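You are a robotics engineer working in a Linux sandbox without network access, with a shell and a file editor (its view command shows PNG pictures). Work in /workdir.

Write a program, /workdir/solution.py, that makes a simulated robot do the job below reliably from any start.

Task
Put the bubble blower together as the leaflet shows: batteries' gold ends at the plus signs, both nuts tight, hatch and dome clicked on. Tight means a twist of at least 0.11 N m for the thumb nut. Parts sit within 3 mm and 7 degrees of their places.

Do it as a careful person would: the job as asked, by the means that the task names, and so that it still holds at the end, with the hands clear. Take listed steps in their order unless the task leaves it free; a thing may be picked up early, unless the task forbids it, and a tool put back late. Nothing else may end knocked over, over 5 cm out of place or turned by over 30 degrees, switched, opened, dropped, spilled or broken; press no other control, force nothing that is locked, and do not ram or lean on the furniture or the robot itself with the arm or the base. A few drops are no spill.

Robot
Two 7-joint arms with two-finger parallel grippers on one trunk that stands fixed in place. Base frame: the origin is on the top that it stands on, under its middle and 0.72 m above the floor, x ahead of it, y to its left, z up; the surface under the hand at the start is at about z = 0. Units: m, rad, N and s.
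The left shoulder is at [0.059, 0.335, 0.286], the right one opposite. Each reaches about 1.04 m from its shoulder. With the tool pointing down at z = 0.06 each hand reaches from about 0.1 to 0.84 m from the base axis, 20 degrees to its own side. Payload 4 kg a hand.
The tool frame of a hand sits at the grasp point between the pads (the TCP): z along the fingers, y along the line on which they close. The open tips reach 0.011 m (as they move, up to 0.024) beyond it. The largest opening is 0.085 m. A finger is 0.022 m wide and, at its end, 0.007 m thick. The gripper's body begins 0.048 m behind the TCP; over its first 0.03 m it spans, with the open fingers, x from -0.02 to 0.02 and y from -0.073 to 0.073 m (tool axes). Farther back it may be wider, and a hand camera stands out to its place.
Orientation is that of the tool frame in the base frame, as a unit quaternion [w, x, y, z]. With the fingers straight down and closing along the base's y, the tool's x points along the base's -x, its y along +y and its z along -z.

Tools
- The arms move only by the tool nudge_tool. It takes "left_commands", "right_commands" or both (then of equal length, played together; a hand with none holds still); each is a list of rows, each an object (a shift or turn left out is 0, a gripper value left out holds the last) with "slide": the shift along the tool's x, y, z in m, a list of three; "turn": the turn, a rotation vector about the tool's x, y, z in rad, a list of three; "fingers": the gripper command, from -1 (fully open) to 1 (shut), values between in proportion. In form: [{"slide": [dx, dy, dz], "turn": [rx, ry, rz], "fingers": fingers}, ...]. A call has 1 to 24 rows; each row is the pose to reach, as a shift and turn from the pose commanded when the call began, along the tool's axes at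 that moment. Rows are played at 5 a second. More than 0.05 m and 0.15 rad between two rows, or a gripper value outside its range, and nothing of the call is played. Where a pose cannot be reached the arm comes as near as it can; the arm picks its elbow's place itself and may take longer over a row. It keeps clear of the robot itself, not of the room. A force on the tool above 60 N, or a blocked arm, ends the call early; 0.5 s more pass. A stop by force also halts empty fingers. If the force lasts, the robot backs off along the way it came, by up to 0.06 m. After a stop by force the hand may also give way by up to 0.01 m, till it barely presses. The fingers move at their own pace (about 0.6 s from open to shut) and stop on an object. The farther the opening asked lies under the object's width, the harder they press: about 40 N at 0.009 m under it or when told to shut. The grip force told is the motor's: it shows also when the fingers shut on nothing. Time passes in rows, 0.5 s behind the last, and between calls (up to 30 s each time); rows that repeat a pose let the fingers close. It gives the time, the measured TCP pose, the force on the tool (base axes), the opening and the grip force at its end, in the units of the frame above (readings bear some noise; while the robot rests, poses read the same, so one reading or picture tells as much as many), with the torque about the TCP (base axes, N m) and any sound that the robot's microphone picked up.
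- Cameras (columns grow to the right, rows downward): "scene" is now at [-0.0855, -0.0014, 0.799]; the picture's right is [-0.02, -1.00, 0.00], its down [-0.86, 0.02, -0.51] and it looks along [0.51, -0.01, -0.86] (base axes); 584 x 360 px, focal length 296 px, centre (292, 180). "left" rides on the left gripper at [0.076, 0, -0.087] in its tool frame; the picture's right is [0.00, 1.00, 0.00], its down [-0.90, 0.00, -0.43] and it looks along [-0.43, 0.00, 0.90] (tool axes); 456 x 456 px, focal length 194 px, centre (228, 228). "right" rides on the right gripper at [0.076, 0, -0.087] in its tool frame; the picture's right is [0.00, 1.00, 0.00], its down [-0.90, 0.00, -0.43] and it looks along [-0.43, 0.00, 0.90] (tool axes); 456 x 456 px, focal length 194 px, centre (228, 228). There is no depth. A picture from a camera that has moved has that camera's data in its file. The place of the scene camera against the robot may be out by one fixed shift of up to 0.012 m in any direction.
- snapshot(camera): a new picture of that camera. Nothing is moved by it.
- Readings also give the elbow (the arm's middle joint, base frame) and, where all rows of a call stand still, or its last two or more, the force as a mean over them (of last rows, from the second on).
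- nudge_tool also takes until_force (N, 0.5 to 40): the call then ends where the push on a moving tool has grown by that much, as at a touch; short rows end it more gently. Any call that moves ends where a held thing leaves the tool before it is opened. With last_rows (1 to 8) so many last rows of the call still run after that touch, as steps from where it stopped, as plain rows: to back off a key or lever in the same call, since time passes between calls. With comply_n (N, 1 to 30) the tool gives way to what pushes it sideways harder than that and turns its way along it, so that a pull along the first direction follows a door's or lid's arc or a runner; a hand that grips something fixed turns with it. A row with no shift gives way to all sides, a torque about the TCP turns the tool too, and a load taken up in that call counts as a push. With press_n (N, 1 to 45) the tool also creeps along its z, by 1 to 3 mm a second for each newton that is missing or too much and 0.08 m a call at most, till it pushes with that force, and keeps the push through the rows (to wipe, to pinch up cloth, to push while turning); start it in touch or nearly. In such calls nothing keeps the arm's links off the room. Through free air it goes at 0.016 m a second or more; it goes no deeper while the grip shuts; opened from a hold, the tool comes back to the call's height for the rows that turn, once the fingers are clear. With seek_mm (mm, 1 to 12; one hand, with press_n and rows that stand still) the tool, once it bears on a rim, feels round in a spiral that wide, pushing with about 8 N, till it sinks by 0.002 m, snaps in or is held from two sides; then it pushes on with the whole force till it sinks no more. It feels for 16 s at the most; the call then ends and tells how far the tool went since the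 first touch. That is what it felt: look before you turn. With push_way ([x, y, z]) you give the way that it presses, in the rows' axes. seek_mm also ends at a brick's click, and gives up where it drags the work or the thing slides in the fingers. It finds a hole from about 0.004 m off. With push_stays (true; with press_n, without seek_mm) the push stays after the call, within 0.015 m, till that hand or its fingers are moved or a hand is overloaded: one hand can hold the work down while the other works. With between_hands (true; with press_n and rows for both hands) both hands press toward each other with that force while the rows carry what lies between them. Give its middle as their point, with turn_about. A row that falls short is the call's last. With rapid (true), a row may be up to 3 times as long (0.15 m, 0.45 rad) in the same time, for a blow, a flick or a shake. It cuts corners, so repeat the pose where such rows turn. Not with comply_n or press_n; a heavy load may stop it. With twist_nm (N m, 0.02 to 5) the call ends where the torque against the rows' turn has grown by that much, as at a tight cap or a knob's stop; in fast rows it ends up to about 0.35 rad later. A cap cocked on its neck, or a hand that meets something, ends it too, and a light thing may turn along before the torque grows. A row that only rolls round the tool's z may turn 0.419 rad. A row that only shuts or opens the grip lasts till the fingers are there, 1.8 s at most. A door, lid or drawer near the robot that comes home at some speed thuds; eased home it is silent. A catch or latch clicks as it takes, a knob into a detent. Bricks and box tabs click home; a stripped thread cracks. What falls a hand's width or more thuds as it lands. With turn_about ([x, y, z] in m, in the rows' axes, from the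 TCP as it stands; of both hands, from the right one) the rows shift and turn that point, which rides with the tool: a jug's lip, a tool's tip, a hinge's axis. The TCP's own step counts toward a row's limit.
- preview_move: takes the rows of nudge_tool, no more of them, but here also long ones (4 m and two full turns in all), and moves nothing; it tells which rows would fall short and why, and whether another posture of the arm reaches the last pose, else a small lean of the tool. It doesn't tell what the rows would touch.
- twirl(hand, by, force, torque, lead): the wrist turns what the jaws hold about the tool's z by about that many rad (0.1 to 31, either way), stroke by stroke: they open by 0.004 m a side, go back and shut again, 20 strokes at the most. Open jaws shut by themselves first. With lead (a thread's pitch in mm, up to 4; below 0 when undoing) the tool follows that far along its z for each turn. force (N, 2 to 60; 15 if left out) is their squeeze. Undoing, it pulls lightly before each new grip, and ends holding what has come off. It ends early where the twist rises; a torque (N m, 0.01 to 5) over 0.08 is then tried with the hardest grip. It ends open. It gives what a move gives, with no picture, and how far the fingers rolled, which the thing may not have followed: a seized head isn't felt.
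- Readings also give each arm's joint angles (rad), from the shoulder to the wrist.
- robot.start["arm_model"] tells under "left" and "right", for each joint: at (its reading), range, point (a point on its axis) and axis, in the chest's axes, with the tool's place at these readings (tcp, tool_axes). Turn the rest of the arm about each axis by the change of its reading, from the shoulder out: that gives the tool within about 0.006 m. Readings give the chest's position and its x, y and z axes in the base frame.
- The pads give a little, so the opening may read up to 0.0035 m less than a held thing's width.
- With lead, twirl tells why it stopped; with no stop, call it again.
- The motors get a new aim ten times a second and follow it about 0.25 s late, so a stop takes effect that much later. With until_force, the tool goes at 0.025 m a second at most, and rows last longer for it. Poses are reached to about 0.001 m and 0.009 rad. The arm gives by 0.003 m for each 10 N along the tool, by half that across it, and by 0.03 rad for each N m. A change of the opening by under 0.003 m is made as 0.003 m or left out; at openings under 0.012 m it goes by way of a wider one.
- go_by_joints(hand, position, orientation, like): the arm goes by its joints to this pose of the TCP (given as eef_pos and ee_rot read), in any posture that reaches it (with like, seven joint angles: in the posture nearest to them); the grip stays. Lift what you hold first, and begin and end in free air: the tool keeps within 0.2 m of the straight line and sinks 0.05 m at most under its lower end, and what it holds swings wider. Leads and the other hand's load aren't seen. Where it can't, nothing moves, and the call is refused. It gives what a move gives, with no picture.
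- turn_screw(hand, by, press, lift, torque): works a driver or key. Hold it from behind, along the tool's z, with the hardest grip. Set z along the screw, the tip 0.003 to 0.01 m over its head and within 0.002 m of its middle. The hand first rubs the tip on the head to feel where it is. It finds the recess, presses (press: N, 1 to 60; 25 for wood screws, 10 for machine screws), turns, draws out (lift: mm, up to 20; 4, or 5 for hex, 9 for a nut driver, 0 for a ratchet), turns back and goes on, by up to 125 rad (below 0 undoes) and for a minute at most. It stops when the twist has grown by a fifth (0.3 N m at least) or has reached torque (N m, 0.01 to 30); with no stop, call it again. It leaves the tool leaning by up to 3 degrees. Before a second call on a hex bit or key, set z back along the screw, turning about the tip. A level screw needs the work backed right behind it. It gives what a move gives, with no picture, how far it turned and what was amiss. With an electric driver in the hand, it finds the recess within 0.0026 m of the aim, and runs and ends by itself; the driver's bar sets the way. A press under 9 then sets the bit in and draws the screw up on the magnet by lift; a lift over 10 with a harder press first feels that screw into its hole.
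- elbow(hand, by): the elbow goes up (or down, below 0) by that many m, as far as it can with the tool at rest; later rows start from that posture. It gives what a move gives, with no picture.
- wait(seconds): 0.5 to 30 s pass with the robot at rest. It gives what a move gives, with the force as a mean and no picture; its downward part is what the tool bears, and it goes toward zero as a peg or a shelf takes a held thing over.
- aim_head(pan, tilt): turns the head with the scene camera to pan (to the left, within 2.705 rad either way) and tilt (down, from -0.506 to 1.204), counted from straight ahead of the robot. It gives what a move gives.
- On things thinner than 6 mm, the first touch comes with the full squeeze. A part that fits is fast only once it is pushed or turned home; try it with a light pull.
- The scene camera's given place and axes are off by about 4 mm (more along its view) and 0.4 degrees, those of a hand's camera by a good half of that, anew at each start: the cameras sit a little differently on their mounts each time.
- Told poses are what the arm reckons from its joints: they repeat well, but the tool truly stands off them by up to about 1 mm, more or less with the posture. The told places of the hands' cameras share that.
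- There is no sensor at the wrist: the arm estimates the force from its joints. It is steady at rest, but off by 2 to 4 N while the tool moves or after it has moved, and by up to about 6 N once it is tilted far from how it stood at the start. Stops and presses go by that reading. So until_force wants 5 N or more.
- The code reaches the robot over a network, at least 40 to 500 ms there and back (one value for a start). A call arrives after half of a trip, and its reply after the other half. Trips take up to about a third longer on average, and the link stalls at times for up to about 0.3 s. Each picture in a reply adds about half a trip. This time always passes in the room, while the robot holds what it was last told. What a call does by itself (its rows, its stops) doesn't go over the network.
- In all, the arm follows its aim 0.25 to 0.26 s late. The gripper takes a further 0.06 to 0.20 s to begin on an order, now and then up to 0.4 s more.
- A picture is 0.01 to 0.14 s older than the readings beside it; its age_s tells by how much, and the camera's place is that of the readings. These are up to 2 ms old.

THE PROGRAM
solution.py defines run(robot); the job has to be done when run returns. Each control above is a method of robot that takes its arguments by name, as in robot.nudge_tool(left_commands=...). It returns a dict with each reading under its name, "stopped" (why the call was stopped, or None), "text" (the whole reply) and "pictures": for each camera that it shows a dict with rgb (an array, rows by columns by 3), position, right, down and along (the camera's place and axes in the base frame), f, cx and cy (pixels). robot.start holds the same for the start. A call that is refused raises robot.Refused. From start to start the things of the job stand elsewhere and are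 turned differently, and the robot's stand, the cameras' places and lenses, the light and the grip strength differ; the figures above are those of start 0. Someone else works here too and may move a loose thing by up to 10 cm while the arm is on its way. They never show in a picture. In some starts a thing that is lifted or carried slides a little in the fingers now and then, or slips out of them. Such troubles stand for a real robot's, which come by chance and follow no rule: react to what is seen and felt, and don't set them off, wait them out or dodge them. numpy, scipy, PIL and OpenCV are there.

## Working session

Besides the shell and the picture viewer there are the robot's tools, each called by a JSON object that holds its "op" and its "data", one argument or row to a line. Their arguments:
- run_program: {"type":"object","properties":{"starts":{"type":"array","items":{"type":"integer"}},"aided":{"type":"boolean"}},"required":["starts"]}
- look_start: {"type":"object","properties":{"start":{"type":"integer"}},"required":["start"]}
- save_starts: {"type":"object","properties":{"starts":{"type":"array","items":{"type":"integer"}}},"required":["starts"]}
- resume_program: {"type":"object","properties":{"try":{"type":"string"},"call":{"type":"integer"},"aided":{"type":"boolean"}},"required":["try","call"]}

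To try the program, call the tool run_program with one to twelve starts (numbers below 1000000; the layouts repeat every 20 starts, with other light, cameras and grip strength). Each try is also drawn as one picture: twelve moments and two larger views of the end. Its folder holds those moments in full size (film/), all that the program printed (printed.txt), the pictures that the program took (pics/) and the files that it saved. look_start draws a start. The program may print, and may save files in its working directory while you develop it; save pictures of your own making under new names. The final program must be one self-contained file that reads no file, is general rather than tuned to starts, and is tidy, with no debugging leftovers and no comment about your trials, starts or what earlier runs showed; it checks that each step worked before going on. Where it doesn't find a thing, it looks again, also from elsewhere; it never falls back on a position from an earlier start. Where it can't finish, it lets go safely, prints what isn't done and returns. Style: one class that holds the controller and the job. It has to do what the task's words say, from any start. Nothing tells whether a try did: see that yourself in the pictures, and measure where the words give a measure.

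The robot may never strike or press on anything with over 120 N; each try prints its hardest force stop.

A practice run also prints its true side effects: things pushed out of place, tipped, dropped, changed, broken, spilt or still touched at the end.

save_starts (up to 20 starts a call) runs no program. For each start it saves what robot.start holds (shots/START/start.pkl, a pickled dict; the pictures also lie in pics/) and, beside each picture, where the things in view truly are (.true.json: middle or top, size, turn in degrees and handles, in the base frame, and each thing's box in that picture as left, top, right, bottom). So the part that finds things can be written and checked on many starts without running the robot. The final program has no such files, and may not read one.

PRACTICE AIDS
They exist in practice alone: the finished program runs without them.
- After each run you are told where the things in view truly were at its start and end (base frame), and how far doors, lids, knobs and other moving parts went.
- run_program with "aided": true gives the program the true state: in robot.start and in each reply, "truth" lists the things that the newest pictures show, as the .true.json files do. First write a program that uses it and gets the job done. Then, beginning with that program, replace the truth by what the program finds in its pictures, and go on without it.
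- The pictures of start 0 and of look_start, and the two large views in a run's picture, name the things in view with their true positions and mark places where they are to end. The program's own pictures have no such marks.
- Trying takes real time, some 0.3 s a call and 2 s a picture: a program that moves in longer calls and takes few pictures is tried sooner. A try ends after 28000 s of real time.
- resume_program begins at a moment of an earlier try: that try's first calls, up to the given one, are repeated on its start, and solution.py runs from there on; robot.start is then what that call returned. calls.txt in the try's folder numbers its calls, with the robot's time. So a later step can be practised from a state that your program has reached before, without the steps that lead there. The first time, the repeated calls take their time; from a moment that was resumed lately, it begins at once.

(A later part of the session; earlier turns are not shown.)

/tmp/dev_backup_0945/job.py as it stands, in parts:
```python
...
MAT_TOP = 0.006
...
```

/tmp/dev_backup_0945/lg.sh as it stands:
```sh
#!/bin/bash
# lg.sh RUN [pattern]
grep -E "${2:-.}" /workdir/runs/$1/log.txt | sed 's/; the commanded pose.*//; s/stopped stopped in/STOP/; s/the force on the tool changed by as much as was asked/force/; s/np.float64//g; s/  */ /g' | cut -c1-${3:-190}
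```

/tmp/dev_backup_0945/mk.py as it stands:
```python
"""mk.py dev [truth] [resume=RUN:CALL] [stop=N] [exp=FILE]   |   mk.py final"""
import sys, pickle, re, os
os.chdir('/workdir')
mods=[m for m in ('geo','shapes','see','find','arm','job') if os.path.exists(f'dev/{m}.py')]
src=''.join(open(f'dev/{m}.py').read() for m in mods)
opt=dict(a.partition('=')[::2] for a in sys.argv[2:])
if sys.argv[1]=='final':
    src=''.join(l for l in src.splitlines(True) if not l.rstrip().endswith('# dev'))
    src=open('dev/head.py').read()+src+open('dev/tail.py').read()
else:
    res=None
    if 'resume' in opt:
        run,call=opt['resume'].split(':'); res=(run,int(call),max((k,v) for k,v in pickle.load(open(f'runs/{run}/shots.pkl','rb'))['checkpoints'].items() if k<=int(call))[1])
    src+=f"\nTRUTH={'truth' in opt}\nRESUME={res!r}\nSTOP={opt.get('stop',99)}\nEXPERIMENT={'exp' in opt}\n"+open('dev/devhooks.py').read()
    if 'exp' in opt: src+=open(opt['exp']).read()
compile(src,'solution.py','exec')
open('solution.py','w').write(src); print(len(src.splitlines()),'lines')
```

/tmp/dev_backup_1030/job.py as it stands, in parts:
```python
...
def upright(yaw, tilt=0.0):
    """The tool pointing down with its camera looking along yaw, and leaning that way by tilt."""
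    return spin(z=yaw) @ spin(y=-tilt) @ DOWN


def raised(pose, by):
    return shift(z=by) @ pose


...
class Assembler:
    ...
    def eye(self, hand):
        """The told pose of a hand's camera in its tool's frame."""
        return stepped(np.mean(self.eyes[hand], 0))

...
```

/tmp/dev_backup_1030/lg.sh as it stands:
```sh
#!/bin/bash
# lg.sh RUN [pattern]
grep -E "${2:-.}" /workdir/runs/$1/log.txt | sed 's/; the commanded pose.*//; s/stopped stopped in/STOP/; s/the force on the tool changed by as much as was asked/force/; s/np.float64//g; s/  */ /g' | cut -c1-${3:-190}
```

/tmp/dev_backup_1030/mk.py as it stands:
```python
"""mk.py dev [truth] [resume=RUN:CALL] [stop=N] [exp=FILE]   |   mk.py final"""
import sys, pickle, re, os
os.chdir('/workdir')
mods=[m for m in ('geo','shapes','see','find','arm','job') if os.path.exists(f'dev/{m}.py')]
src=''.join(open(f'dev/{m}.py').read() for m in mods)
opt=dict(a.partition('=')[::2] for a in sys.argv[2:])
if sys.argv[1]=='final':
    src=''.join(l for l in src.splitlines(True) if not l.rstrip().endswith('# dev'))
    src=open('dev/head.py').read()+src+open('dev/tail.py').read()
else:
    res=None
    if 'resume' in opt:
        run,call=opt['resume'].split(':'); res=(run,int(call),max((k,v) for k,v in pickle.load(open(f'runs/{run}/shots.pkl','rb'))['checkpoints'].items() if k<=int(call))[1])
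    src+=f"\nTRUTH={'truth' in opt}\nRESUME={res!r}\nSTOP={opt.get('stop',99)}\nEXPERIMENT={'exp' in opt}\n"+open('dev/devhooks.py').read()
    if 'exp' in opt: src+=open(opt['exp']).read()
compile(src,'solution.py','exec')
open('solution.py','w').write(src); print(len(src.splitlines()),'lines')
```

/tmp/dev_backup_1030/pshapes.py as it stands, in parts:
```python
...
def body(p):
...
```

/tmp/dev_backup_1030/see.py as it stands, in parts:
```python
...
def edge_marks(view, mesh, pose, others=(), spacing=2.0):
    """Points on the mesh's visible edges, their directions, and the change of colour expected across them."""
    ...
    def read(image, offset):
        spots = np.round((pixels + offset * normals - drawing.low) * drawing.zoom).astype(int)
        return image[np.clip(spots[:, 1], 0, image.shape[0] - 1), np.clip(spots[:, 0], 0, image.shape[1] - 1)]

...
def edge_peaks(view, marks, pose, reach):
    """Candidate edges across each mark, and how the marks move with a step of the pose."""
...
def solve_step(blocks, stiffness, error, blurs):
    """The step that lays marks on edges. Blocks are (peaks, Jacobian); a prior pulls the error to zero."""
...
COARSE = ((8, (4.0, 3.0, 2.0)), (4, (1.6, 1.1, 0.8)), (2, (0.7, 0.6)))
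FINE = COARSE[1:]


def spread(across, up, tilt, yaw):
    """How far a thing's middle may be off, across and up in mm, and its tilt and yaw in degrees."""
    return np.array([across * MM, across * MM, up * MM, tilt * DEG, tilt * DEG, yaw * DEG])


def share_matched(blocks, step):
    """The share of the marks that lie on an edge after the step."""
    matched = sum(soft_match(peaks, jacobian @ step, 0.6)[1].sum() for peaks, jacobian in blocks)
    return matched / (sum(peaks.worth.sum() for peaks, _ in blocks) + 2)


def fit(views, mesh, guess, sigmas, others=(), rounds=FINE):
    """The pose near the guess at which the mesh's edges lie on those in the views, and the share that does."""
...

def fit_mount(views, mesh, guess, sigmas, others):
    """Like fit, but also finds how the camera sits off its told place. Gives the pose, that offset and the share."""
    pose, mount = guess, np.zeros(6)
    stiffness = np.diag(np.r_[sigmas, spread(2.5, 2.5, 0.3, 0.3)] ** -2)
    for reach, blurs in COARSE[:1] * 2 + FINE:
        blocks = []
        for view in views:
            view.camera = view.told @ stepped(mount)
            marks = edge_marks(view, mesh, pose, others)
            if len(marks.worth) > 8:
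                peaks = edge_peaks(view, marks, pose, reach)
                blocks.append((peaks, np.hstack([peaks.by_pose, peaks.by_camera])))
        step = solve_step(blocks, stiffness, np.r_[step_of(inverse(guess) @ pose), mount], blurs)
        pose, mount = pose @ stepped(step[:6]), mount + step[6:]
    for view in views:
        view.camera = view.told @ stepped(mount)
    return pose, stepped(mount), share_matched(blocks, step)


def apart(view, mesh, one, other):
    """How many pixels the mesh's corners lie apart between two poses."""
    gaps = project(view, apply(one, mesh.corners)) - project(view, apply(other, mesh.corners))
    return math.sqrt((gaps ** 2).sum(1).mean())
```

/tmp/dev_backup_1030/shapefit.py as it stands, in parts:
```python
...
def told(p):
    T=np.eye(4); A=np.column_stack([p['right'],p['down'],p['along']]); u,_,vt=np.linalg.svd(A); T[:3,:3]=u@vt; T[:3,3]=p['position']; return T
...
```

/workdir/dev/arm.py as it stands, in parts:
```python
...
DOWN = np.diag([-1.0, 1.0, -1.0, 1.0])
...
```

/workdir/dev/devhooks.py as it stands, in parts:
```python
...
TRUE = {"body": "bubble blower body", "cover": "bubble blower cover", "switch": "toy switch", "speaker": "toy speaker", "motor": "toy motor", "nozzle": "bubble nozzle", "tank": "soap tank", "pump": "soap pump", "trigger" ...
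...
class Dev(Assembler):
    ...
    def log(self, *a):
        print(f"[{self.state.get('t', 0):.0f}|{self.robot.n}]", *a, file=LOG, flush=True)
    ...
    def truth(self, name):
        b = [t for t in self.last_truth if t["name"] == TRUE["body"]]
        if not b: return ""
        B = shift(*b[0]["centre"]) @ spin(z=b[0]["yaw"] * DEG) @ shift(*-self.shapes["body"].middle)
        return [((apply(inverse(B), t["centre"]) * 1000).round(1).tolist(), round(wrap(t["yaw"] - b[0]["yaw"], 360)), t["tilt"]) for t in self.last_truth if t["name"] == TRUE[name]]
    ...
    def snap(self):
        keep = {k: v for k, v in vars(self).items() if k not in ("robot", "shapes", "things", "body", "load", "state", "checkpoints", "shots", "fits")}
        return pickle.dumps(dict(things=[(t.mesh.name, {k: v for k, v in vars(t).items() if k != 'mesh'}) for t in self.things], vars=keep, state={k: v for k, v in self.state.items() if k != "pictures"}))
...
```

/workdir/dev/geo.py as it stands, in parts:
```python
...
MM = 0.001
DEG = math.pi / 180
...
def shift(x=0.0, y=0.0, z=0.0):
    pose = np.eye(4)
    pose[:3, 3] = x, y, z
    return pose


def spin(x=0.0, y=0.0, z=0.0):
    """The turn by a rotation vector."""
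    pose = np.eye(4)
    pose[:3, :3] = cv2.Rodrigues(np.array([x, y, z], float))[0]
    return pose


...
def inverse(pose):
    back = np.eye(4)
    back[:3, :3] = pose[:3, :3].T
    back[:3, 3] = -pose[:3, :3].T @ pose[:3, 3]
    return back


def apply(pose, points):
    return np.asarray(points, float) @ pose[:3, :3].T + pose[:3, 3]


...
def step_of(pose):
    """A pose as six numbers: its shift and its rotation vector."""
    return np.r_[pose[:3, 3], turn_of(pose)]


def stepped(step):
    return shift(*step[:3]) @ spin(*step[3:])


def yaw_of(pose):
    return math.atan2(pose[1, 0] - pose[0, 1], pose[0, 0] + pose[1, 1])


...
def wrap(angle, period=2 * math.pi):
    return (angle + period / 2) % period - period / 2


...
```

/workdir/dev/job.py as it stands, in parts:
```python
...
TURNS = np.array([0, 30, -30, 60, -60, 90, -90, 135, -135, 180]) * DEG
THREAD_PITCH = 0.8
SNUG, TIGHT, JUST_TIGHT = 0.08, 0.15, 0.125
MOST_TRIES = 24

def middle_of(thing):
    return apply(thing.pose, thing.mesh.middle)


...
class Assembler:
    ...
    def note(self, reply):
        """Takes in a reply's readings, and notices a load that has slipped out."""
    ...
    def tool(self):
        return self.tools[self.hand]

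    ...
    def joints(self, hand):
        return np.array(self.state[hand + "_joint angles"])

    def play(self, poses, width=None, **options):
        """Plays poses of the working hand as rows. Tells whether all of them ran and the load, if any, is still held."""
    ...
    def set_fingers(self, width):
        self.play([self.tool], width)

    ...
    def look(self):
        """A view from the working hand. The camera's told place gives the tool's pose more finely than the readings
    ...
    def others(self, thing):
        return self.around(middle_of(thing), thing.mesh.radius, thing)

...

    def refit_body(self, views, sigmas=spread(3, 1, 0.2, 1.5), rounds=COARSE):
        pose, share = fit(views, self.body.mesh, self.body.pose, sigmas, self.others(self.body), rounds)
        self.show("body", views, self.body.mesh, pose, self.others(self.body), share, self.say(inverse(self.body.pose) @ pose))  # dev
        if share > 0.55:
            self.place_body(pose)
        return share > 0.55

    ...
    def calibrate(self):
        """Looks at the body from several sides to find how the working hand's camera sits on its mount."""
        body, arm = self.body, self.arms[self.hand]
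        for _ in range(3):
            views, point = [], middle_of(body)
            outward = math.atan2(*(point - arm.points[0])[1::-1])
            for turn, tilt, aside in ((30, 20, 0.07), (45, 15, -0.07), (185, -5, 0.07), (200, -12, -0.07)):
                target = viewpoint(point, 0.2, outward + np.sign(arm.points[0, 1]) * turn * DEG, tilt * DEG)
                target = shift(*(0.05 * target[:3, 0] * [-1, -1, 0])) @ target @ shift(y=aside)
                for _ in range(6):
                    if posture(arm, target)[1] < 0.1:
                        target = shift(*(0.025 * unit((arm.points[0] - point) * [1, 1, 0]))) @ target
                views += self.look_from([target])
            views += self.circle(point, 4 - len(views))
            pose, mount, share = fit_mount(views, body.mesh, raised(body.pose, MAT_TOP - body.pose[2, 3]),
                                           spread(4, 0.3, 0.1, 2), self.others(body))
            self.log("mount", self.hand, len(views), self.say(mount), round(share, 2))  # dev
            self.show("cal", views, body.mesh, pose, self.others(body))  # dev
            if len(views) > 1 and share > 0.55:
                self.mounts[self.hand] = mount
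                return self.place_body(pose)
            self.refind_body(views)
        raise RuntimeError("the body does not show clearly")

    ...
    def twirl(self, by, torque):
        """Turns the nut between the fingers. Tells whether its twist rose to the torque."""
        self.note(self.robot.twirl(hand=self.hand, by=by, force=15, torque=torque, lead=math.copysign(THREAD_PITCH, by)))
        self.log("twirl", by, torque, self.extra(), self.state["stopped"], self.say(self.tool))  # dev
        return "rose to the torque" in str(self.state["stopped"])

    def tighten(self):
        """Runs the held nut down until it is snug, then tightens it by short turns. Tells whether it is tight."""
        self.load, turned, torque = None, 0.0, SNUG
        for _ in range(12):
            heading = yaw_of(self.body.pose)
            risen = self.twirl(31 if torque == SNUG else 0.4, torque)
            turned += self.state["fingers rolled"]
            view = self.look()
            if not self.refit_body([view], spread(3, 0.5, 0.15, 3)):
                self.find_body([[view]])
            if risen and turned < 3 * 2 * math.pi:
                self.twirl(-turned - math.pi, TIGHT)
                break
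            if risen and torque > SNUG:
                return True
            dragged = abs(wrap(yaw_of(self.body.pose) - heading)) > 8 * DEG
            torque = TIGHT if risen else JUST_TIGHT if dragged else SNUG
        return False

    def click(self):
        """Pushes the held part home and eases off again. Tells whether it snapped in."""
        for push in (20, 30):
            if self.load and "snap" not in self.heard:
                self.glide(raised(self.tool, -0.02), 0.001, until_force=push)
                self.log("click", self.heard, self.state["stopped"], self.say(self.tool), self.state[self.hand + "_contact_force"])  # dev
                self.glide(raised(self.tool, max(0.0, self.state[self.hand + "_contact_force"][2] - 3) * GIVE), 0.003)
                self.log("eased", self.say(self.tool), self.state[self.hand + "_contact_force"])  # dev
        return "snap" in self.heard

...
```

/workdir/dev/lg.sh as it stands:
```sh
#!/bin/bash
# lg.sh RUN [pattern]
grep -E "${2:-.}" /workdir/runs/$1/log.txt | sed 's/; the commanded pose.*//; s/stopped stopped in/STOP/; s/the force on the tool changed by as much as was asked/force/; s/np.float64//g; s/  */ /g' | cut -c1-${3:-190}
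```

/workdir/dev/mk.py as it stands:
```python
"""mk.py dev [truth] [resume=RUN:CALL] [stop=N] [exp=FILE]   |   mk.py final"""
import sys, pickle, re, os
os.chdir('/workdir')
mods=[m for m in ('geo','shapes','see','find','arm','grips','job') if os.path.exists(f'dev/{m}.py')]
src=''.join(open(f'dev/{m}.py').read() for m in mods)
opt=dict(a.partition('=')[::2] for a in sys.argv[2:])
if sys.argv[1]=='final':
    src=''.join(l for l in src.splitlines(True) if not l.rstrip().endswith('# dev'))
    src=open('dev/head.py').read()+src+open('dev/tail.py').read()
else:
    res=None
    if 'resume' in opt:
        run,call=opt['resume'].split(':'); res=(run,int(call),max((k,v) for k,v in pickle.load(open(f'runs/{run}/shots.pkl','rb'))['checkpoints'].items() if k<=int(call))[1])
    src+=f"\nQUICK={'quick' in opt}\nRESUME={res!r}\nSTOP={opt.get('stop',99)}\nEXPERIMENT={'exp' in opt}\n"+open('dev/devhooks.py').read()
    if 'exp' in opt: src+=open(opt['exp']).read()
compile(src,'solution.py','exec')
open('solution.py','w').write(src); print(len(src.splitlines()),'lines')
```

```bash
cd /workdir && python - <<'EOF'
import re
s=open('dev/see.py').read()
old=s[s.index('def fit_mount('):s.index('def apart(')]
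new='''def rough_mount(views, mesh, guess, others):
    """The level shift of the mesh and the shift of the camera on its mount that best agree with each view alone."""
    rows, gaps = [np.diag([0, 0, 3, 0.1, 0.1, 0.1])], [np.zeros(6)]
    for view in views:
        view.camera = view.told
        pose, share = fit([view], mesh, guess, spread(8, 5, 0.7, 2), others, WIDE)
        weight = 1 if share > 0.55 else 0.01
        rows.append(weight * np.hstack([np.eye(3), -view.told[:3, :3]]))
        gaps.append(weight * (apply(pose, mesh.middle) - apply(guess, mesh.middle)))
    return np.split(np.linalg.lstsq(np.vstack(rows), np.hstack(gaps), rcond=None)[0], 2)


def fit_mount(views, mesh, guess, others):
    """Like fit, but also finds how the camera sits off its told place. Gives the pose, that offset and the share."""
    moved, offset = rough_mount(views, mesh, guess, others)
    pose, mount = shift(*moved) @ guess, np.r_[offset, 0, 0, 0]
    stiffness = np.diag(np.r_[spread(8, 0.3, 0.1, 2), spread(2.5, 2.5, 0.3, 0.3)] ** -2)
    for reach, blurs in COARSE + FINE:
        blocks = []
        for view in views:
            view.camera = view.told @ stepped(mount)
            marks = edge_marks(view, mesh, pose, others)
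            if len(marks.worth) > 8:
                peaks = edge_peaks(view, marks, pose, reach)
                blocks.append((peaks, np.hstack([peaks.by_pose, peaks.by_camera])))
        step = solve_step(blocks, stiffness, np.r_[step_of(inverse(guess) @ pose), mount], blurs)
        pose, mount = pose @ stepped(step[:6]), mount + step[6:]
    for view in views:
        view.camera = view.told @ stepped(mount)
    return pose, stepped(mount), share_matched(blocks, step)


'''
s=s.replace(old,new).replace("FINE = COARSE[1:]\n","FINE = COARSE[1:]\nWIDE = ((14, (7.0, 5.5, 4.0)), COARSE[0], *COARSE)\n")
open('dev/see.py','w').write(s)

s=open('dev/job.py').read()
s=s.replace('''        for _ in range(3):
            views, point = [], middle_of(body)''','''        for needed in (0.64, 0.6, 0.55):
            views, point = [], middle_of(body)''')
s=s.replace('''raised(body.pose, MAT_TOP - body.pose[2, 3]),
                                           spread(4, 0.3, 0.1, 2), self.others(body))''','''raised(body.pose, MAT_TOP - body.pose[2, 3]), self.others(body))''')
s=s.replace("if len(views) > 1 and share > 0.55:\n                self.mounts","if len(views) > 1 and share > needed:\n                self.mounts")
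s=s.replace('''    def refit_body(self, views, sigmas=spread(3, 1, 0.2, 1.5), rounds=COARSE):
        pose, share = fit(views, self.body.mesh, self.body.pose, sigmas, self.others(self.body), rounds)''','''    def refit_body(self, views, sigmas=spread(3, 1, 0.2, 1.5), rounds=COARSE, moved=np.eye(4)):
        pose, share = fit(views, self.body.mesh, moved @ self.body.pose, sigmas, self.others(self.body), rounds)''')
old=s[s.index('    def tighten(self):'):s.index('    def click(self):')]
new='''    def wind_back(self, centre):
        """Rolls the open hand back round a point by whole lobes of the nut, until the wrist has room for a stroke."""
        back = LOBE * round((self.joints(self.hand)[6] + STROKE / 2) / LOBE)
        pose = shift(*centre) @ upright(yaw_of(self.tool @ DOWN))
        self.play([pose @ spin(z=-roll) for roll in np.linspace(0, back, 2 + int(abs(back) / 0.35))])

    def track_body(self):
        """Measures the body anew, which the nut may drag round with it. Gives the angle by which it has turned."""
        view, heading, pivot = self.look(), yaw_of(self.body.pose), shift(*self.tool[:2, 3])
        for turn in np.arange(0, -STROKE, -6 * DEG):
            if self.refit_body([view], spread(3, 0.5, 0.15, 3), moved=pivot @ spin(z=turn) @ inverse(pivot)):
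                break
        return abs(wrap(yaw_of(self.body.pose) - heading))

    def tighten(self):
        """Runs the held nut down until it is snug, then tightens it by short turns. Tells whether it is tight."""
        self.load, start, turns, torque = None, self.tool[:3, 3], 0.0, SNUG
        for _ in range(36):
            risen = self.twirl(STROKE if torque == SNUG else 0.4, torque)
            turns += self.state["fingers rolled"] / (2 * math.pi)
            if risen and turns < 3:
                self.twirl(-2 * math.pi * (turns + 0.5), TIGHT)
                break
            if risen and torque > SNUG:
                self.track_body()
                return True
            self.wind_back(start - [0, 0, min(turns * THREAD_PITCH * MM, self.shapes["nut"].proud)])
            dragged = self.track_body() > 8 * DEG
            torque = TIGHT if risen else JUST_TIGHT if dragged else SNUG
        return False

'''
s=s.replace(old,new).replace("THREAD_PITCH = 0.8\n","THREAD_PITCH = 0.8\nLOBE, STROKE = 60 * DEG, 120 * DEG\n")
open('dev/job.py','w').write(s)
EOF
dev/lg.sh 026_start207 "CHECKPOINT 1[234]"; dev/lg.sh 026_start214 "CHECKPOINT 1[234]"; dev/lg.sh 026_start219 "CHECKPOINT|leaflet|elbow|untwist" | head -50
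```

```text
[693|405] CHECKPOINT 12 cover cpu 120
[704|413] CHECKPOINT 12 cover cpu 122
[763|437] CHECKPOINT 13 nut cpu 126
[451|311] CHECKPOINT 12 cover cpu 78
[460|319] CHECKPOINT 12 cover cpu 80
[487|337] CHECKPOINT 13 nut cpu 82
[46|30] CHECKPOINT 0 switch cpu 51
[46|30] elbow [ 1.43 0.67 0.69 1.7 -0.44 0.75 -0.23] True
[114|61] CHECKPOINT 1 speaker cpu 57
[135|79] CHECKPOINT 2 motor cpu 58
[156|95] elbow [ 0.92 1.2 0.73 0.59 -0.68 1.49 -1.84] True
[161|98] CHECKPOINT 3 nozzle cpu 59
[186|119] CHECKPOINT 4 tank cpu 61
[208|137] CHECKPOINT 5 pump cpu 62
[231|155] CHECKPOINT 6 trigger cpu 63
[255|173] CHECKPOINT 7 fan cpu 67
[275|191] CHECKPOINT 8 small gear cpu 69
[296|209] CHECKPOINT 9 large gear cpu 70
[316|227] CHECKPOINT 10 battery cpu 72
[344|246] CHECKPOINT 11 battery cpu 73
[376|266] CHECKPOINT 12 cover cpu 75
[383|274] CHECKPOINT 12 cover cpu 77
[435|302] CHECKPOINT 13 nut cpu 81
[638|325] CHECKPOINT 14 nut cpu 83
[854|348] CHECKPOINT 15 dome cpu 84
[875|365] CHECKPOINT 16 hatch cpu 85
```

```bash
cd /workdir && python dev/mk.py dev resume=026_start214:337
```

```text
2089 lines
```

{"op": "resume_program", "data": {
  "try": "026_start214",
  "call": 337,
  "aided": true
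}}

```text
start 214: the program ran to its end; ended at 487 s after 0 calls; force stops 0; side effects: none; picture: runs/027_start214/film.png
truly, at the start (base frame, m): bubble blower body middle [0.544, 0.095, 0.029], turned -75.0 degrees; toy motor middle [0.526, -0.148, 0.014], turned -83.0 degrees; soap pump middle [0.372, 0.176, 0.014], turned 48.0 degrees; toy speaker middle [0.216, 0.021, 0.017], turned -59.0 degrees; soap tank middle [0.21, 0.204, 0.014], turned 101.0 degrees; toy trigger middle [0.113, 0.092, 0.019], turned -52.0 degrees; large gear middle [0.186, 0.083, 0.015], turned -154.0 degrees; small gear middle [0.272, 0.072, 0.015], turned -163.0 degrees; bubble blower cover middle [0.848, 0.137, 0.026], turned 152.0 degrees; fan wheel middle [0.33, 0.004, 0.015], turned 177.0 degrees; bubble nozzle middle [0.272, -0.173, 0.02], turned 180.0 degrees; battery middle [0.84, -0.086, 0.013], turned 180.0 degrees; toy switch middle [0.117, 0.14, 0.019], turned -11.0 degrees; battery middle [0.755, -0.086, 0.013], turned 180.0 degrees; thumb nut middle [0.297, -0.084, 0.014], turned 39.0 degrees; thumb nut middle [0.216, -0.099, 0.014], turned -35.0 degrees
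truly, at the end (base frame, m): bubble blower body middle [0.544, 0.096, 0.029], turned -75.0 degrees; toy trigger middle [0.535, 0.133, 0.023], turned -75.0 degrees; bubble blower cover middle [0.541, 0.106, 0.042], turned -75.0 degrees; bubble nozzle middle [0.615, 0.006, 0.024], turned -75.0 degrees; battery middle [0.48, 0.149, 0.025], turned 15.0 degrees; battery middle [0.474, 0.174, 0.025], turned -165.0 degrees; thumb nut middle [0.297, -0.084, 0.014], turned 39.0 degrees; thumb nut middle [0.216, -0.099, 0.014], turned -35.0 degrees; battery hatch middle [0.143, -0.04, 0.016], turned -84.0 degrees; gold dome middle [0.659, -0.151, 0.014], turned 2.0 degrees; work board middle [0.52, -0.03, 0.004], turned 180.0 degrees; bubble blower leaflet middle [0.52, -0.305, 0.133], turned 180.0 degrees
PicklingError("Can't pickle <class '<run_path>.Dev'>: import of module '<run_path>' failed") sim 487 wall 0 cpu 0
```

```bash
cd /workdir && sed -i 's/"checkpoints", "shots", "fits")}/"checkpoints", "shots", "fits", "work")}/' dev/devhooks.py && python dev/mk.py dev resume=026_start214:337
```

```text
2089 lines
```

{"op": "resume_program", "data": {
  "try": "026_start214",
  "call": 337,
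  "aided": true
}}

```text
start 214: the program ran to its end; ended at 1047 s after 183 calls; force stops 0; side effects: none; picture: runs/028_start214/film.png
truly, at the start (base frame, m): bubble blower body middle [0.544, 0.095, 0.029], turned -75.0 degrees; toy motor middle [0.526, -0.148, 0.014], turned -83.0 degrees; soap pump middle [0.372, 0.176, 0.014], turned 48.0 degrees; toy speaker middle [0.216, 0.021, 0.017], turned -59.0 degrees; soap tank middle [0.21, 0.204, 0.014], turned 101.0 degrees; toy trigger middle [0.113, 0.092, 0.019], turned -52.0 degrees; large gear middle [0.186, 0.083, 0.015], turned -154.0 degrees; small gear middle [0.272, 0.072, 0.015], turned -163.0 degrees; bubble blower cover middle [0.848, 0.137, 0.026], turned 152.0 degrees; fan wheel middle [0.33, 0.004, 0.015], turned 177.0 degrees; bubble nozzle middle [0.272, -0.173, 0.02], turned 180.0 degrees; battery middle [0.84, -0.086, 0.013], turned 180.0 degrees; toy switch middle [0.117, 0.14, 0.019], turned -11.0 degrees; battery middle [0.755, -0.086, 0.013], turned 180.0 degrees; thumb nut middle [0.297, -0.084, 0.014], turned 39.0 degrees; thumb nut middle [0.216, -0.099, 0.014], turned -35.0 degrees
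truly, at the end (base frame, m): bubble blower body middle [0.552, 0.106, 0.029], turned -85.0 degrees; toy trigger middle [0.55, 0.146, 0.023], turned -90.0 degrees; bubble blower cover middle [0.552, 0.117, 0.042], turned -85.0 degrees; bubble nozzle middle [0.607, 0.004, 0.024], turned -85.0 degrees; thumb nut middle [0.608, 0.212, 0.05], turned 52.0 degrees; thumb nut middle [0.62, 0.04, 0.051], turned -6.0 degrees; battery hatch middle [0.498, 0.183, 0.047], turned -84.0 degrees; gold dome middle [0.588, 0.13, 0.064], turned 38.0 degrees; bubble blower leaflet middle [0.52, -0.305, 0.133], turned 180.0 degrees
The bubble blower is put together.
end sim 1047 wall 1852 cpu 14
```

```bash
cd /workdir; dev/lg.sh 028_start214 "twirl|body closed|placed|== |STOP|stopped" 220 | sed "s/'fingers rolled'/r/; s/'strokes'/s/; s/the twist at the wrist //; s/body closed toy/B/" | head -120
```

```text
[487|337] == nut ('left', 1.4, 'direct', 0.014, '[296.2 -83.2 34. ] yaw 99.3 tilt 0.0')
[499|347] B #3/1 [544.4 94. 7.2] yaw -75.0 tilt 0.7 0.78 [ 0.6 -0.3 1.2] yaw -0.3 tilt 0.6
[501|349] B #4/2 [544.6 94.1 7.2] yaw -75.0 tilt 0.8 0.75 [-0.1 0.2 -0. ] yaw 0.0 tilt 0.1
[511|351] twirl 2.0943951023931953 0.08 {r: 2.094, s: 2} None [580.6 210.4 72.4] yaw 14.9 tilt 0.9
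[514|353] B #5/1 [543.7 95.6 7.4] yaw -76.4 tilt 0.6 0.76 [-1.7 -0.5 0.3] yaw -1.4 tilt 0.2
[523|354] twirl 2.0943951023931953 0.08 {r: 2.094, s: 2} None [581.7 210.1 75.6] yaw 74.9 tilt 0.2
[526|356] B #6/1 [543.2 95.9 7.3] yaw -75.8 tilt 0.6 0.73 [-0.4 -0.4 -0.1] yaw 0.6 tilt 0.0
[534|357] twirl 2.0943951023931953 0.08 {r: 2.094, s: 2} None [581.5 209.5 74.9] yaw 134.7 tilt 0.3
[537|359] B #7/1 [543.8 95.9 7. ] yaw -75.5 tilt 0.6 0.71 [ 0.1 0.6 -0.3] yaw 0.3 tilt 0.0
[545|360] twirl 2.0943951023931953 0.08 {r: 2.094, s: 2} None [581.1 209.5 75.1] yaw 134.7 tilt 0.2
[548|362] B #8/1 [543.2 96.5 6.8] yaw -75.3 tilt 0.6 0.71 [-0.8 -0.4 -0.2] yaw 0.2 tilt 0.0
[557|363] twirl 2.0943951023931953 0.08 {r: 2.094, s: 2} None [580.5 210.1 73.7] yaw 135.0 tilt 0.5
[559|365] B #9/1 [543.1 96.6 6.8] yaw -75.0 tilt 0.6 0.71 [-0.1 -0.1 -0.1] yaw 0.4 tilt 0.0
[568|366] twirl 2.0943951023931953 0.08 {r: 2.094, s: 2} None [581. 210.4 75.4] yaw 134.8 tilt 0.2
[570|368] B #10/1 [543. 97. 6.7] yaw -75.8 tilt 0.6 0.7 [-0.4 0.1 -0.1] yaw -0.8 tilt 0.0
[579|369] twirl 2.0943951023931953 0.08 {r: 2.094, s: 2} None [580.8 210.6 73.9] yaw 134.8 tilt 0.0
[581|371] B #11/1 [543. 97.6 6.5] yaw -75.6 tilt 0.6 0.7 [-0.5 0.1 -0.2] yaw 0.2 tilt 0.0
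[590|372] twirl 2.0943951023931953 0.08 {r: 2.094, s: 2} None [582.1 210.9 74.3] yaw 135.1 tilt 0.1
[593|374] B #12/1 [543.3 97.1 6.6] yaw -76.1 tilt 0.6 0.7 [0.6 0.1 0.1] yaw -0.5 tilt 0.0
[601|375] twirl 2.0943951023931953 0.08 {r: 2.094, s: 2} None [581.4 210.5 74.1] yaw 135.0 tilt 0.3
[604|377] B #13/1 [542.5 96.7 6.8] yaw -76.4 tilt 0.6 0.71 [ 0.1 -0.9 0.2] yaw -0.3 tilt 0.0
[612|378] twirl 2.0943951023931953 0.08 {r: 2.094, s: 2} None [582.1 210.3 73.7] yaw 134.8 tilt 0.2
[615|380] B #14/1 [541.9 97.1 6.8] yaw -76.9 tilt 0.6 0.71 [-0.5 -0.5 0. ] yaw -0.5 tilt 0.0
[623|381] twirl 2.0943951023931953 0.08 {r: 2.094, s: 2} None [581.3 210. 72.9] yaw 134.7 tilt 0.2
[626|383] B #15/1 [541.9 97.3 6.9] yaw -76.3 tilt 0.6 0.72 [-0.2 0.1 0.1] yaw 0.6 tilt 0.0
[634|384] twirl 2.0943951023931953 0.08 {r: 2.094, s: 2} None [581.6 210.1 73.6] yaw 134.8 tilt 0.1
[637|386] B #16/1 [541.4 97.3 6.8] yaw -76.5 tilt 0.6 0.7 [-0.1 -0.5 -0. ] yaw -0.3 tilt 0.0
[646|387] twirl 2.0943951023931953 0.08 {r: 2.094, s: 2} None [580.6 210.1 72.3] yaw 134.7 tilt 0.4
[648|389] B #17/1 [541.7 97.4 6.8] yaw -76.4 tilt 0.5 0.71 [-0.1 0.3 -0.1] yaw 0.2 tilt 0.0
[657|390] twirl 2.0943951023931953 0.08 {r: 2.094, s: 2} None [581.7 210. 72.2] yaw 134.7 tilt 0.4
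[660|392] B #18/1 [541.9 97.5 6.8] yaw -76.4 tilt 0.5 0.71 [0. 0.3 0. ] yaw -0.1 tilt 0.0
[668|393] twirl 2.0943951023931953 0.08 {r: 2.094, s: 2} None [580.9 210.5 72.6] yaw 134.8 tilt 0.2
[670|395] B #19/1 [541.6 97.8 6.8] yaw -76.5 tilt 0.5 0.71 [-0.4 -0.3 0. ] yaw -0.1 tilt 0.0
[679|396] twirl 2.0943951023931953 0.08 {r: 2.094, s: 2} None [581.6 210.4 70.9] yaw 135.0 tilt 0.2
[681|398] B #20/1 [541.7 97.6 6.7] yaw -76.5 tilt 0.5 0.73 [ 0.2 0.1 -0.1] yaw 0.1 tilt 0.0
[690|399] twirl 2.0943951023931953 0.08 {r: 2.094, s: 2} None [581.9 210.1 72.2] yaw 134.9 tilt 0.2
[692|401] B #21/1 [541.6 97.6 6.7] yaw -77.0 tilt 0.5 0.71 [-0.1 -0.1 -0. ] yaw -0.6 tilt 0.0
[708|402] twirl 2.0943951023931953 0.08 {r: 1.536, s: 3} rose to the torque asked for [581.2 210.2 71.4] yaw -163.2 tilt 0.3
[710|404] B #22/1 [541.7 97.5 6.6] yaw -76.2 tilt 0.5 0.7 [ 0.2 -0. -0. ] yaw 0.9 tilt 0.0
[723|405] twirl 0.4 0.15 {r: 0.017, s: 2} rose to the torque asked for [581.9 209.8 71.7] yaw -115.9 tilt 0.1
[723|406] B #23/1 [543.2 96.4 6.6] yaw -75.9 tilt 0.5 0.72 [ 1.4 1.2 -0. ] yaw 0.3 tilt 0.0
[725|408] placed nut True [([-100.3, 66.0, 44.0], 137, 0), ([103.7, -366.6, 8.0], 40, 0)]
[725|408] == nut ('left', 1.7, 'direct', 0.014, '[215.4 -98.4 34. ] yaw -154.8 tilt 0.0')
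[742|419] B #27/1 [544.5 96.2 6.8] yaw -76.1 tilt 0.7 0.77 [0.5 1.3 0.2] yaw -0.2 tilt 0.3
[744|421] B #28/2 [544.5 96.1 6.8] yaw -76.1 tilt 0.7 0.76 [ 0. -0.1 0. ] yaw 0.0 tilt 0.1
[746|422] STOP row 5 (left hand): force
[754|423] twirl 2.0943951023931953 0.08 {r: 2.094, s: 2} None [620.8 39.3 75.9] yaw 133.3 tilt 0.7
[756|425] B #29/1 [546.3 95. 5.6] yaw -77.2 tilt 0.4 0.77 [ 1.6 1.5 -1.2] yaw -1.1 tilt 0.3
[764|426] twirl 2.0943951023931953 0.08 {r: 2.094, s: 2} None [620.7 39.1 75.2] yaw 73.3 tilt 0.3
[766|428] B #30/1 [545.9 96.2 5.7] yaw -77.5 tilt 0.2 0.76 [-1.3 -0.1 0.1] yaw -0.3 tilt 0.1
[775|429] twirl 2.0943951023931953 0.08 {r: 2.094, s: 2} None [620.1 39.9 74.7] yaw 73.3 tilt 0.1
[778|431] B #31/1 [545.5 97.7 5.7] yaw -77.0 tilt 0.2 0.75 [-1.5 -0.1 -0. ] yaw 0.5 tilt 0.1
[786|432] twirl 2.0943951023931953 0.08 {r: 2.094, s: 2} None [620.9 40.8 74.9] yaw 73.4 tilt 0.2
[788|434] B #32/1 [545.5 97.7 5.6] yaw -76.8 tilt 0.1 0.77 [ 0. -0. -0.1] yaw 0.1 tilt 0.1
[797|435] twirl 2.0943951023931953 0.08 {r: 2.094, s: 2} None [621.3 41.3 74.9] yaw 73.3 tilt 0.2
[800|437] B #33/1 [545.8 96.9 5.9] yaw -77.0 tilt 0.1 0.77 [0.8 0.1 0.4] yaw -0.2 tilt 0.1
[808|438] twirl 2.0943951023931953 0.08 {r: 2.094, s: 2} None [620.6 40.9 74.3] yaw 73.4 tilt 0.1
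[811|440] B #34/1 [545.8 97.2 5.8] yaw -76.8 tilt 0.1 0.78 [-0.3 0.1 -0.1] yaw 0.2 tilt 0.0
[819|441] twirl 2.0943951023931953 0.08 {r: 2.094, s: 2} None [620.8 40.4 73.8] yaw 73.3 tilt 0.2
[822|443] B #35/1 [546.4 96.5 6. ] yaw -77.4 tilt 0.1 0.77 [0.8 0.4 0.2] yaw -0.7 tilt 0.0
[830|444] twirl 2.0943951023931953 0.08 {r: 2.094, s: 2} None [621.2 41.5 74.2] yaw 73.3 tilt 0.3
[833|446] B #36/1 [546.1 97.2 6.1] yaw -77.1 tilt 0.1 0.78 [-0.7 -0.2 0.1] yaw 0.3 tilt 0.0
[842|447] twirl 2.0943951023931953 0.08 {r: 2.094, s: 2} None [620.7 40.6 74. ] yaw 73.3 tilt 0.2
[844|449] B #37/1 [546.7 96.6 5.9] yaw -77.6 tilt 0.1 0.77 [ 0.6 0.5 -0.2] yaw -0.5 tilt 0.0
[853|450] twirl 2.0943951023931953 0.08 {r: 2.094, s: 2} None [621.4 40.3 73.5] yaw 73.3 tilt 0.1
[855|452] B #38/1 [546.7 97.1 6.3] yaw -77.2 tilt 0.1 0.77 [-0.5 0. 0.4] yaw 0.4 tilt 0.0
[864|453] twirl 2.0943951023931953 0.08 {r: 2.094, s: 2} None [621.2 40.5 73.3] yaw 73.2 tilt 0.4
[866|455] B #39/1 [547.1 96.6 6.4] yaw -77.2 tilt 0.1 0.76 [0.6 0.3 0.1] yaw 0.0 tilt 0.0
[875|456] twirl 2.0943951023931953 0.08 {r: 2.094, s: 2} None [621.9 40.5 72.7] yaw 73.2 tilt 0.2
[878|458] B #40/1 [546.6 96.6 6.1] yaw -77.2 tilt 0.1 0.76 [-0.1 -0.5 -0.3] yaw -0.0 tilt 0.0
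[886|459] twirl 2.0943951023931953 0.08 {r: 2.094, s: 2} None [620.4 41.5 71.7] yaw 73.4 tilt 0.4
[889|461] B #41/1 [546.1 97.1 6. ] yaw -78.0 tilt 0.1 0.77 [-0.7 -0.3 -0.1] yaw -0.9 tilt 0.0
[897|462] twirl 2.0943951023931953 0.08 {r: 2.094, s: 2} None [620.5 40.7 72.2] yaw 73.3 tilt 0.1
[900|464] B #42/1 [547. 97.6 6.2] yaw -77.0 tilt 0.2 0.79 [-0.3 0.9 0.2] yaw 1.0 tilt 0.1
[909|465] twirl 2.0943951023931953 0.08 {r: 2.094, s: 2} None [621.1 40.4 72.4] yaw 73.3 tilt 0.4
[911|467] B #43/1 [547.4 96.9 5.9] yaw -77.3 tilt 0.2 0.77 [ 0.8 0.3 -0.3] yaw -0.3 tilt 0.1
[920|468] twirl 2.0943951023931953 0.08 {r: 2.094, s: 2} None [621.2 40.7 71.9] yaw 73.3 tilt 0.1
[922|470] B #44/1 [547.1 96.9 6.1] yaw -77.7 tilt 0.2 0.78 [-0.2 -0.3 0.2] yaw -0.3 tilt 0.1
[931|471] twirl 2.0943951023931953 0.08 {r: 2.094, s: 2} None [621.5 41.2 71.7] yaw 73.3 tilt 0.4
[934|473] B #45/1 [546.6 97.2 5.9] yaw -77.8 tilt 0.2 0.77 [-0.4 -0.4 -0.2] yaw -0.1 tilt 0.0
[950|474] twirl 2.0943951023931953 0.08 {r: 1.518, s: 3} rose to the torque asked for [621. 40.2 70.5] yaw 135.8 tilt 0.2
[952|476] B #46/1 [546.6 96.5 6.9] yaw -77.9 tilt 0.2 0.75 [ 0.7 -0.1 1. ] yaw -0.1 tilt 0.2
[966|477] twirl 0.4 0.15 {r: 0.175, s: 2} rose to the torque asked for [619.4 40.3 71.6] yaw -124.5 tilt 0.3
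[966|478] B #47/1 [546.3 98.8 6. ] yaw -77.7 tilt 0.2 0.27 [-2.3 0.2 -1. ] yaw 0.2 tilt 0.0
[966|478] B #47/1 [552.7 105.8 6.5] yaw -84.3 tilt 0.2 0.71 [-7.8 7.9 -0.4] yaw -6.4 tilt 0.1
[969|480] placed nut True [([-100.8, 64.8, 44.0], 137, 0), ([70.8, 60.8, 45.0], 78, 0)]
[969|480] == dome ('right', 5.7, 'direct', 0.014, '[ 659.1 -150.7 32.5] yaw -30.8 tilt 0.0')
[994|493] B #51/1 [550.9 105.7 7.4] yaw -83.8 tilt 0.3 0.73 [-0.1 -1.9 0.8] yaw 0.6 tilt 0.1
[996|495] B #52/2 [550.8 105.8 7.3] yaw -83.8 tilt 0.3 0.72 [-0.1 -0. -0. ] yaw -0.0 tilt 0.1
[1002|497] STOP row 19 (right hand): force
[1002|497] click snap stopped in row 19 (right hand): force
[1005|500] placed dome True [([-20.4, 35.2, 73.0], 123, 1)]
[1005|500] == hatch ('right', 2.7, 'direct', 0.014, '[142. -39.7 39. ] yaw -173.9 tilt 0.0')
[1023|510] B #56/1 [552. 104.7 9.1] yaw -83.8 tilt 1.0 0.74 [1.2 1.1 1.8] yaw -0.0 tilt 0.8
[1025|512] B #57/2 [552.3 104.6 8.9] yaw -83.8 tilt 1.2 0.73 [ 0.1 0.3 -0.2] yaw 0.0 tilt 0.2
[1031|514] STOP row 20 (right hand): force
[1031|514] click snap stopped in row 20 (right hand): force
[1035|517] placed hatch True [([-82.4, -47.7, 51.0], 0, 1)]
```

```bash
cd /workdir && sed -n '335,340p;400,408p' runs/028_start214/calls.txt | cut -c1-150; head -3 runs/028_start214/calls.txt | cut -c1-200; cat > /tmp/e_nut.py <<'EOF'

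def experiment(job):
    r=job.robot; job.hand='left'
    job.note(r.wait(seconds=0.5))
    def rd(tag):
        s=job.state
        job.log(tag, 'yaw %.2f z %.1f'%(yaw_of(job.tool@DOWN)/DEG, job.tool[2,3]*1e3), 'F',s['left_contact_force'],'M',s['left_moment'],'w',s['left_width'],s['left_grasp_force'], s['stopped'], s.get('heard'))
    def tr():
        v=job.look(); job.refit_body([v], spread(3,0.5,0.15,3))
        nut=job.shapes['nut']
        job.log('   true', job.truth('nut')[0], [t['yaw'] for t in job.last_truth if t['name']==TRUE['body']])
    rd('open'); tr()
    job.set_fingers(0.0); rd('shut')
    job.note(r.wait(seconds=0.5)); rd('wait')
    for k in range(12):
        job.play([job.tool@spin(z=0.012)]*3); rd(f'roll{k}')
    tr()
    job.set_fingers(0.035); rd('open')
    job.set_fingers(0.0); rd('shut')
    job.play([job.tool]*5, press_n=12); rd('press')
    for k in range(14):
        job.play([job.tool@spin(z=0.012)]*3); rd(f'roll{k}')
        if abs(job.state['left_moment'][2])>0.25: break
    tr()
    for k in range(16):
        job.play([job.tool@spin(z=-0.012)]*3); rd(f'back{k}')
    tr()
    job.set_fingers(0.035); rd('open')
EOF
python dev/mk.py dev resume=028_start214:404 exp=/tmp/e_nut.py
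```

```text
335 485.1 s snapshot
336 487.0 s nudge_tool
337 487.1 s snapshot
338 490.1 s nudge_tool
339 490.2 s snapshot
340 491.5 s nudge_tool
400 692.4 s nudge_tool
401 692.5 s snapshot
402 708.4 s twirl
403 710.3 s nudge_tool
404 710.4 s snapshot
405 722.7 s twirl
406 722.9 s snapshot
407 723.8 s nudge_tool
408 725.2 s nudge_tool
1 2.1 s elbow
2 4.0 s nudge_tool
3 5.9 s nudge_tool
2117 lines
```

{"op": "resume_program", "data": {
  "try": "028_start214",
  "call": 404,
  "aided": true
}}

```text
start 214: the program ran to its end; ended at 779 s after 48 calls; force stops 0; side effects: none; picture: runs/029_start214/film.png
truly, at the start (base frame, m): bubble blower body middle [0.544, 0.095, 0.029], turned -75.0 degrees; toy motor middle [0.526, -0.148, 0.014], turned -83.0 degrees; soap pump middle [0.372, 0.176, 0.014], turned 48.0 degrees; toy speaker middle [0.216, 0.021, 0.017], turned -59.0 degrees; soap tank middle [0.21, 0.204, 0.014], turned 101.0 degrees; toy trigger middle [0.113, 0.092, 0.019], turned -52.0 degrees; large gear middle [0.186, 0.083, 0.015], turned -154.0 degrees; small gear middle [0.272, 0.072, 0.015], turned -163.0 degrees; bubble blower cover middle [0.848, 0.137, 0.026], turned 152.0 degrees; fan wheel middle [0.33, 0.004, 0.015], turned 177.0 degrees; bubble nozzle middle [0.272, -0.173, 0.02], turned 180.0 degrees; battery middle [0.84, -0.086, 0.013], turned 180.0 degrees; toy switch middle [0.117, 0.14, 0.019], turned -11.0 degrees; battery middle [0.755, -0.086, 0.013], turned 180.0 degrees; thumb nut middle [0.297, -0.084, 0.014], turned 39.0 degrees; thumb nut middle [0.216, -0.099, 0.014], turned -35.0 degrees
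truly, at the end (base frame, m): bubble blower body middle [0.541, 0.097, 0.029], turned -77.0 degrees; bubble blower cover middle [0.539, 0.108, 0.042], turned -78.0 degrees; bubble nozzle middle [0.609, 0.004, 0.024], turned -78.0 degrees; battery middle [0.481, 0.154, 0.025], turned 11.0 degrees; battery middle [0.475, 0.179, 0.025], turned -167.0 degrees; thumb nut middle [0.583, 0.209, 0.05], turned 75.0 degrees; thumb nut middle [0.216, -0.099, 0.014], turned -35.0 degrees; battery hatch middle [0.143, -0.04, 0.016], turned -84.0 degrees; gold dome middle [0.659, -0.151, 0.014], turned 2.0 degrees; bubble blower leaflet middle [0.52, -0.305, 0.133], turned 180.0 degrees
Not done: nut, nut, dome, hatch.
end sim 779 wall 256 cpu 2
```

```bash
cd /workdir; grep -v offset runs/029_start214/log.txt | cut -c1-170
```

```text
[712|405] open yaw -103.32 z 71.9 F [1.2, 0.8, 0.0] M [0.02, 0.33, 0.08] w 0.0393 0.0 None None
[712|406]    body body #0/1 [540.8  96.8   5.9] yaw -76.4 tilt 0.2 0.66 [-3.1 -3.  -0.1] yaw -1.7 tilt 0.0
[712|406]    true ([-101.2, 65.2, 44.0], 152, 0) [-76.0]
[714|407] shut yaw -103.32 z 71.9 F [1.5, 0.7, 0.3] M [0.1, 0.3, 0.29] w 0.0267 38.0 None None
[715|408] wait yaw -103.32 z 71.9 F [1.4, 0.8, 0.4] M [0.1, 0.32, 0.28] w 0.0267 38.0 None None
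[716|409] roll0 yaw -103.81 z 71.9 F [2.5, 1.1, -0.6] M [-0.06, 0.42, 0.21] w 0.0267 37.7 None None
[717|410] roll1 yaw -104.38 z 71.9 F [1.6, 1.2, -0.2] M [-0.09, 0.3, 0.22] w 0.0267 38.2 None None
[718|411] roll2 yaw -104.95 z 71.9 F [0.7, 1.0, -0.2] M [-0.12, 0.41, 0.26] w 0.0267 38.0 None None
[720|412] roll3 yaw -105.94 z 71.9 F [0.5, 0.5, 0.3] M [-0.01, 0.43, 0.25] w 0.0267 37.3 None None
[721|413] roll4 yaw -106.51 z 71.9 F [0.7, 0.4, 0.8] M [-0.07, 0.49, 0.33] w 0.0267 37.4 None None
[722|414] roll5 yaw -107.09 z 71.9 F [1.4, 0.1, 0.5] M [-0.08, 0.61, 0.38] w 0.0267 37.6 None None
[723|415] roll6 yaw -107.82 z 71.9 F [1.0, 0.1, 0.3] M [0.04, 0.53, 0.41] w 0.0267 37.8 None None
[724|416] roll7 yaw -108.55 z 71.9 F [0.9, 0.5, 0.3] M [-0.03, 0.44, 0.38] w 0.0267 37.5 None None
[726|417] roll8 yaw -109.38 z 71.9 F [1.0, -0.1, 0.2] M [-0.1, 0.41, 0.44] w 0.0267 38.1 None None
[727|418] roll9 yaw -109.95 z 71.9 F [1.3, -0.6, 0.2] M [0.09, 0.43, 0.38] w 0.0267 38.1 None None
[728|419] roll10 yaw -110.78 z 71.9 F [1.3, 0.3, 0.6] M [-0.12, 0.48, 0.25] w 0.0267 37.7 None None
[729|420] roll11 yaw -111.19 z 71.9 F [1.0, 0.0, 0.6] M [-0.19, 0.43, 0.18] w 0.0267 37.8 None None
[729|421]    body body #1/1 [540.6  97.6   5.9] yaw -76.9 tilt 0.2 0.73 [-0.9 -0.   0.1] yaw -0.5 tilt 0.0
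[729|421]    true ([-102.1, 64.4, 44.0], 145, 0) [-77.0]
[731|422] open yaw -111.19 z 71.7 F [0.8, 0.1, 0.5] M [-0.16, 0.44, 0.09] w 0.0348 0.1 None None
[732|423] shut yaw -111.35 z 71.8 F [0.9, 0.1, 0.7] M [-0.18, 0.42, 0.09] w 0.0267 37.7 None None
[734|424] press yaw -111.28 z 66.7 F [-2.1, 4.8, 11.9] M [0.04, 0.31, 0.13] w 0.0267 37.7 None None
[735|425] roll0 yaw -112.02 z 66.5 F [-2.2, 4.9, 11.5] M [0.03, 0.27, 0.21] w 0.0267 37.5 None None
[736|426] roll1 yaw -112.27 z 66.5 F [-0.6, 3.6, 11.1] M [0.03, 0.3, 0.25] w 0.0267 37.8 None None
[738|427] roll2 yaw -113.00 z 66.5 F [-1.2, 3.6, 11.5] M [-0.16, 0.23, 0.22] w 0.0267 37.9 None None
[739|428] roll3 yaw -113.67 z 66.5 F [-0.3, 3.5, 10.8] M [-0.16, 0.15, 0.28] w 0.0267 37.6 None None
[739|429]    body body #2/1 [540.   98.8   5.7] yaw -78.1 tilt 0.3 0.71 [-1.3 -0.3 -0.2] yaw -1.2 tilt 0.1
[739|429]    true ([-102.6, 65.6, 37.0], 143, 4) [-78.0]
[740|430] back0 yaw -113.67 z 66.6 F [-0.4, 3.7, 10.8] M [-0.17, 0.16, 0.15] w 0.0267 38.2 None None
[742|431] back1 yaw -112.84 z 66.6 F [0.1, 3.4, 11.4] M [-0.11, 0.3, 0.28] w 0.0267 37.7 None None
[743|432] back2 yaw -112.43 z 66.9 F [0.3, 3.3, 11.5] M [-0.16, 0.32, 0.1] w 0.0267 37.5 None None
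[744|433] back3 yaw -111.51 z 66.9 F [0.3, 3.1, 11.6] M [-0.07, 0.27, 0.21] w 0.0267 38.2 None None
[745|434] back4 yaw -110.94 z 66.9 F [0.6, 3.7, 12.1] M [-0.07, 0.23, 0.18] w 0.0267 37.7 None None
[746|435] back5 yaw -109.95 z 66.9 F [0.4, 3.1, 12.4] M [0.05, 0.21, 0.1] w 0.0267 38.0 None None
[748|436] back6 yaw -109.38 z 66.9 F [0.8, 2.8, 12.4] M [0.09, 0.25, 0.02] w 0.0267 38.3 None None
[749|437] back7 yaw -108.96 z 66.9 F [1.1, 1.5, 12.4] M [0.01, 0.3, 0.15] w 0.0267 37.6 None None
[750|438] back8 yaw -108.23 z 66.9 F [1.4, 1.1, 12.1] M [0.09, 0.38, 0.05] w 0.0267 38.1 None None
[752|439] back9 yaw -107.57 z 66.9 F [1.4, 0.8, 11.5] M [0.21, 0.49, 0.1] w 0.0267 38.1 None None
[753|440] back10 yaw -106.83 z 66.9 F [1.7, 1.6, 11.1] M [0.07, 0.41, 0.03] w 0.0267 37.5 None None
[754|441] back11 yaw -105.94 z 66.8 F [1.3, 2.5, 11.4] M [-0.12, 0.42, 0.1] w 0.0267 37.5 None None
[755|442] back12 yaw -105.37 z 66.8 F [1.5, 2.2, 11.3] M [-0.08, 0.45, 0.02] w 0.0267 37.8 None None
[756|443] back13 yaw -104.54 z 66.8 F [1.2, 3.2, 10.2] M [-0.15, 0.39, -0.06] w 0.0267 38.0 None None
[758|444] back14 yaw -103.97 z 66.8 F [1.3, 3.0, 10.8] M [-0.15, 0.42, 0.21] w 0.0267 38.1 None None
[759|445] back15 yaw -103.40 z 66.8 F [2.2, 3.1, 10.8] M [-0.1, 0.76, 0.14] w 0.0267 37.6 None None
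[759|446]    body body #3/1 [541.7  97.7   5.5] yaw -77.6 tilt 0.3 0.73 [ 1.4  1.4 -0.2] yaw 0.6 tilt 0.1
[759|446]    true ([-101.7, 66.3, 37.0], 152, 4) [-77.0]
[761|447] open yaw -103.40 z 66.8 F [1.9, 1.5, -1.5] M [-0.25, 0.6, 0.2] w 0.0348 0.1 None None
[761|447] elbow [ 0.85  1.17  1.33  1.53 -1.16  1.37 -0.74] True
[768|449] MISS [-0.005 -0.    -0.007  0.001  0.003  0.007] [ 0.117  0.494  1.045  1.265 -0.422  1.606 -2.993]
[768|449] elbow [ 0.12  0.49  1.04  1.26 -0.42  1.61 -2.99] True
```

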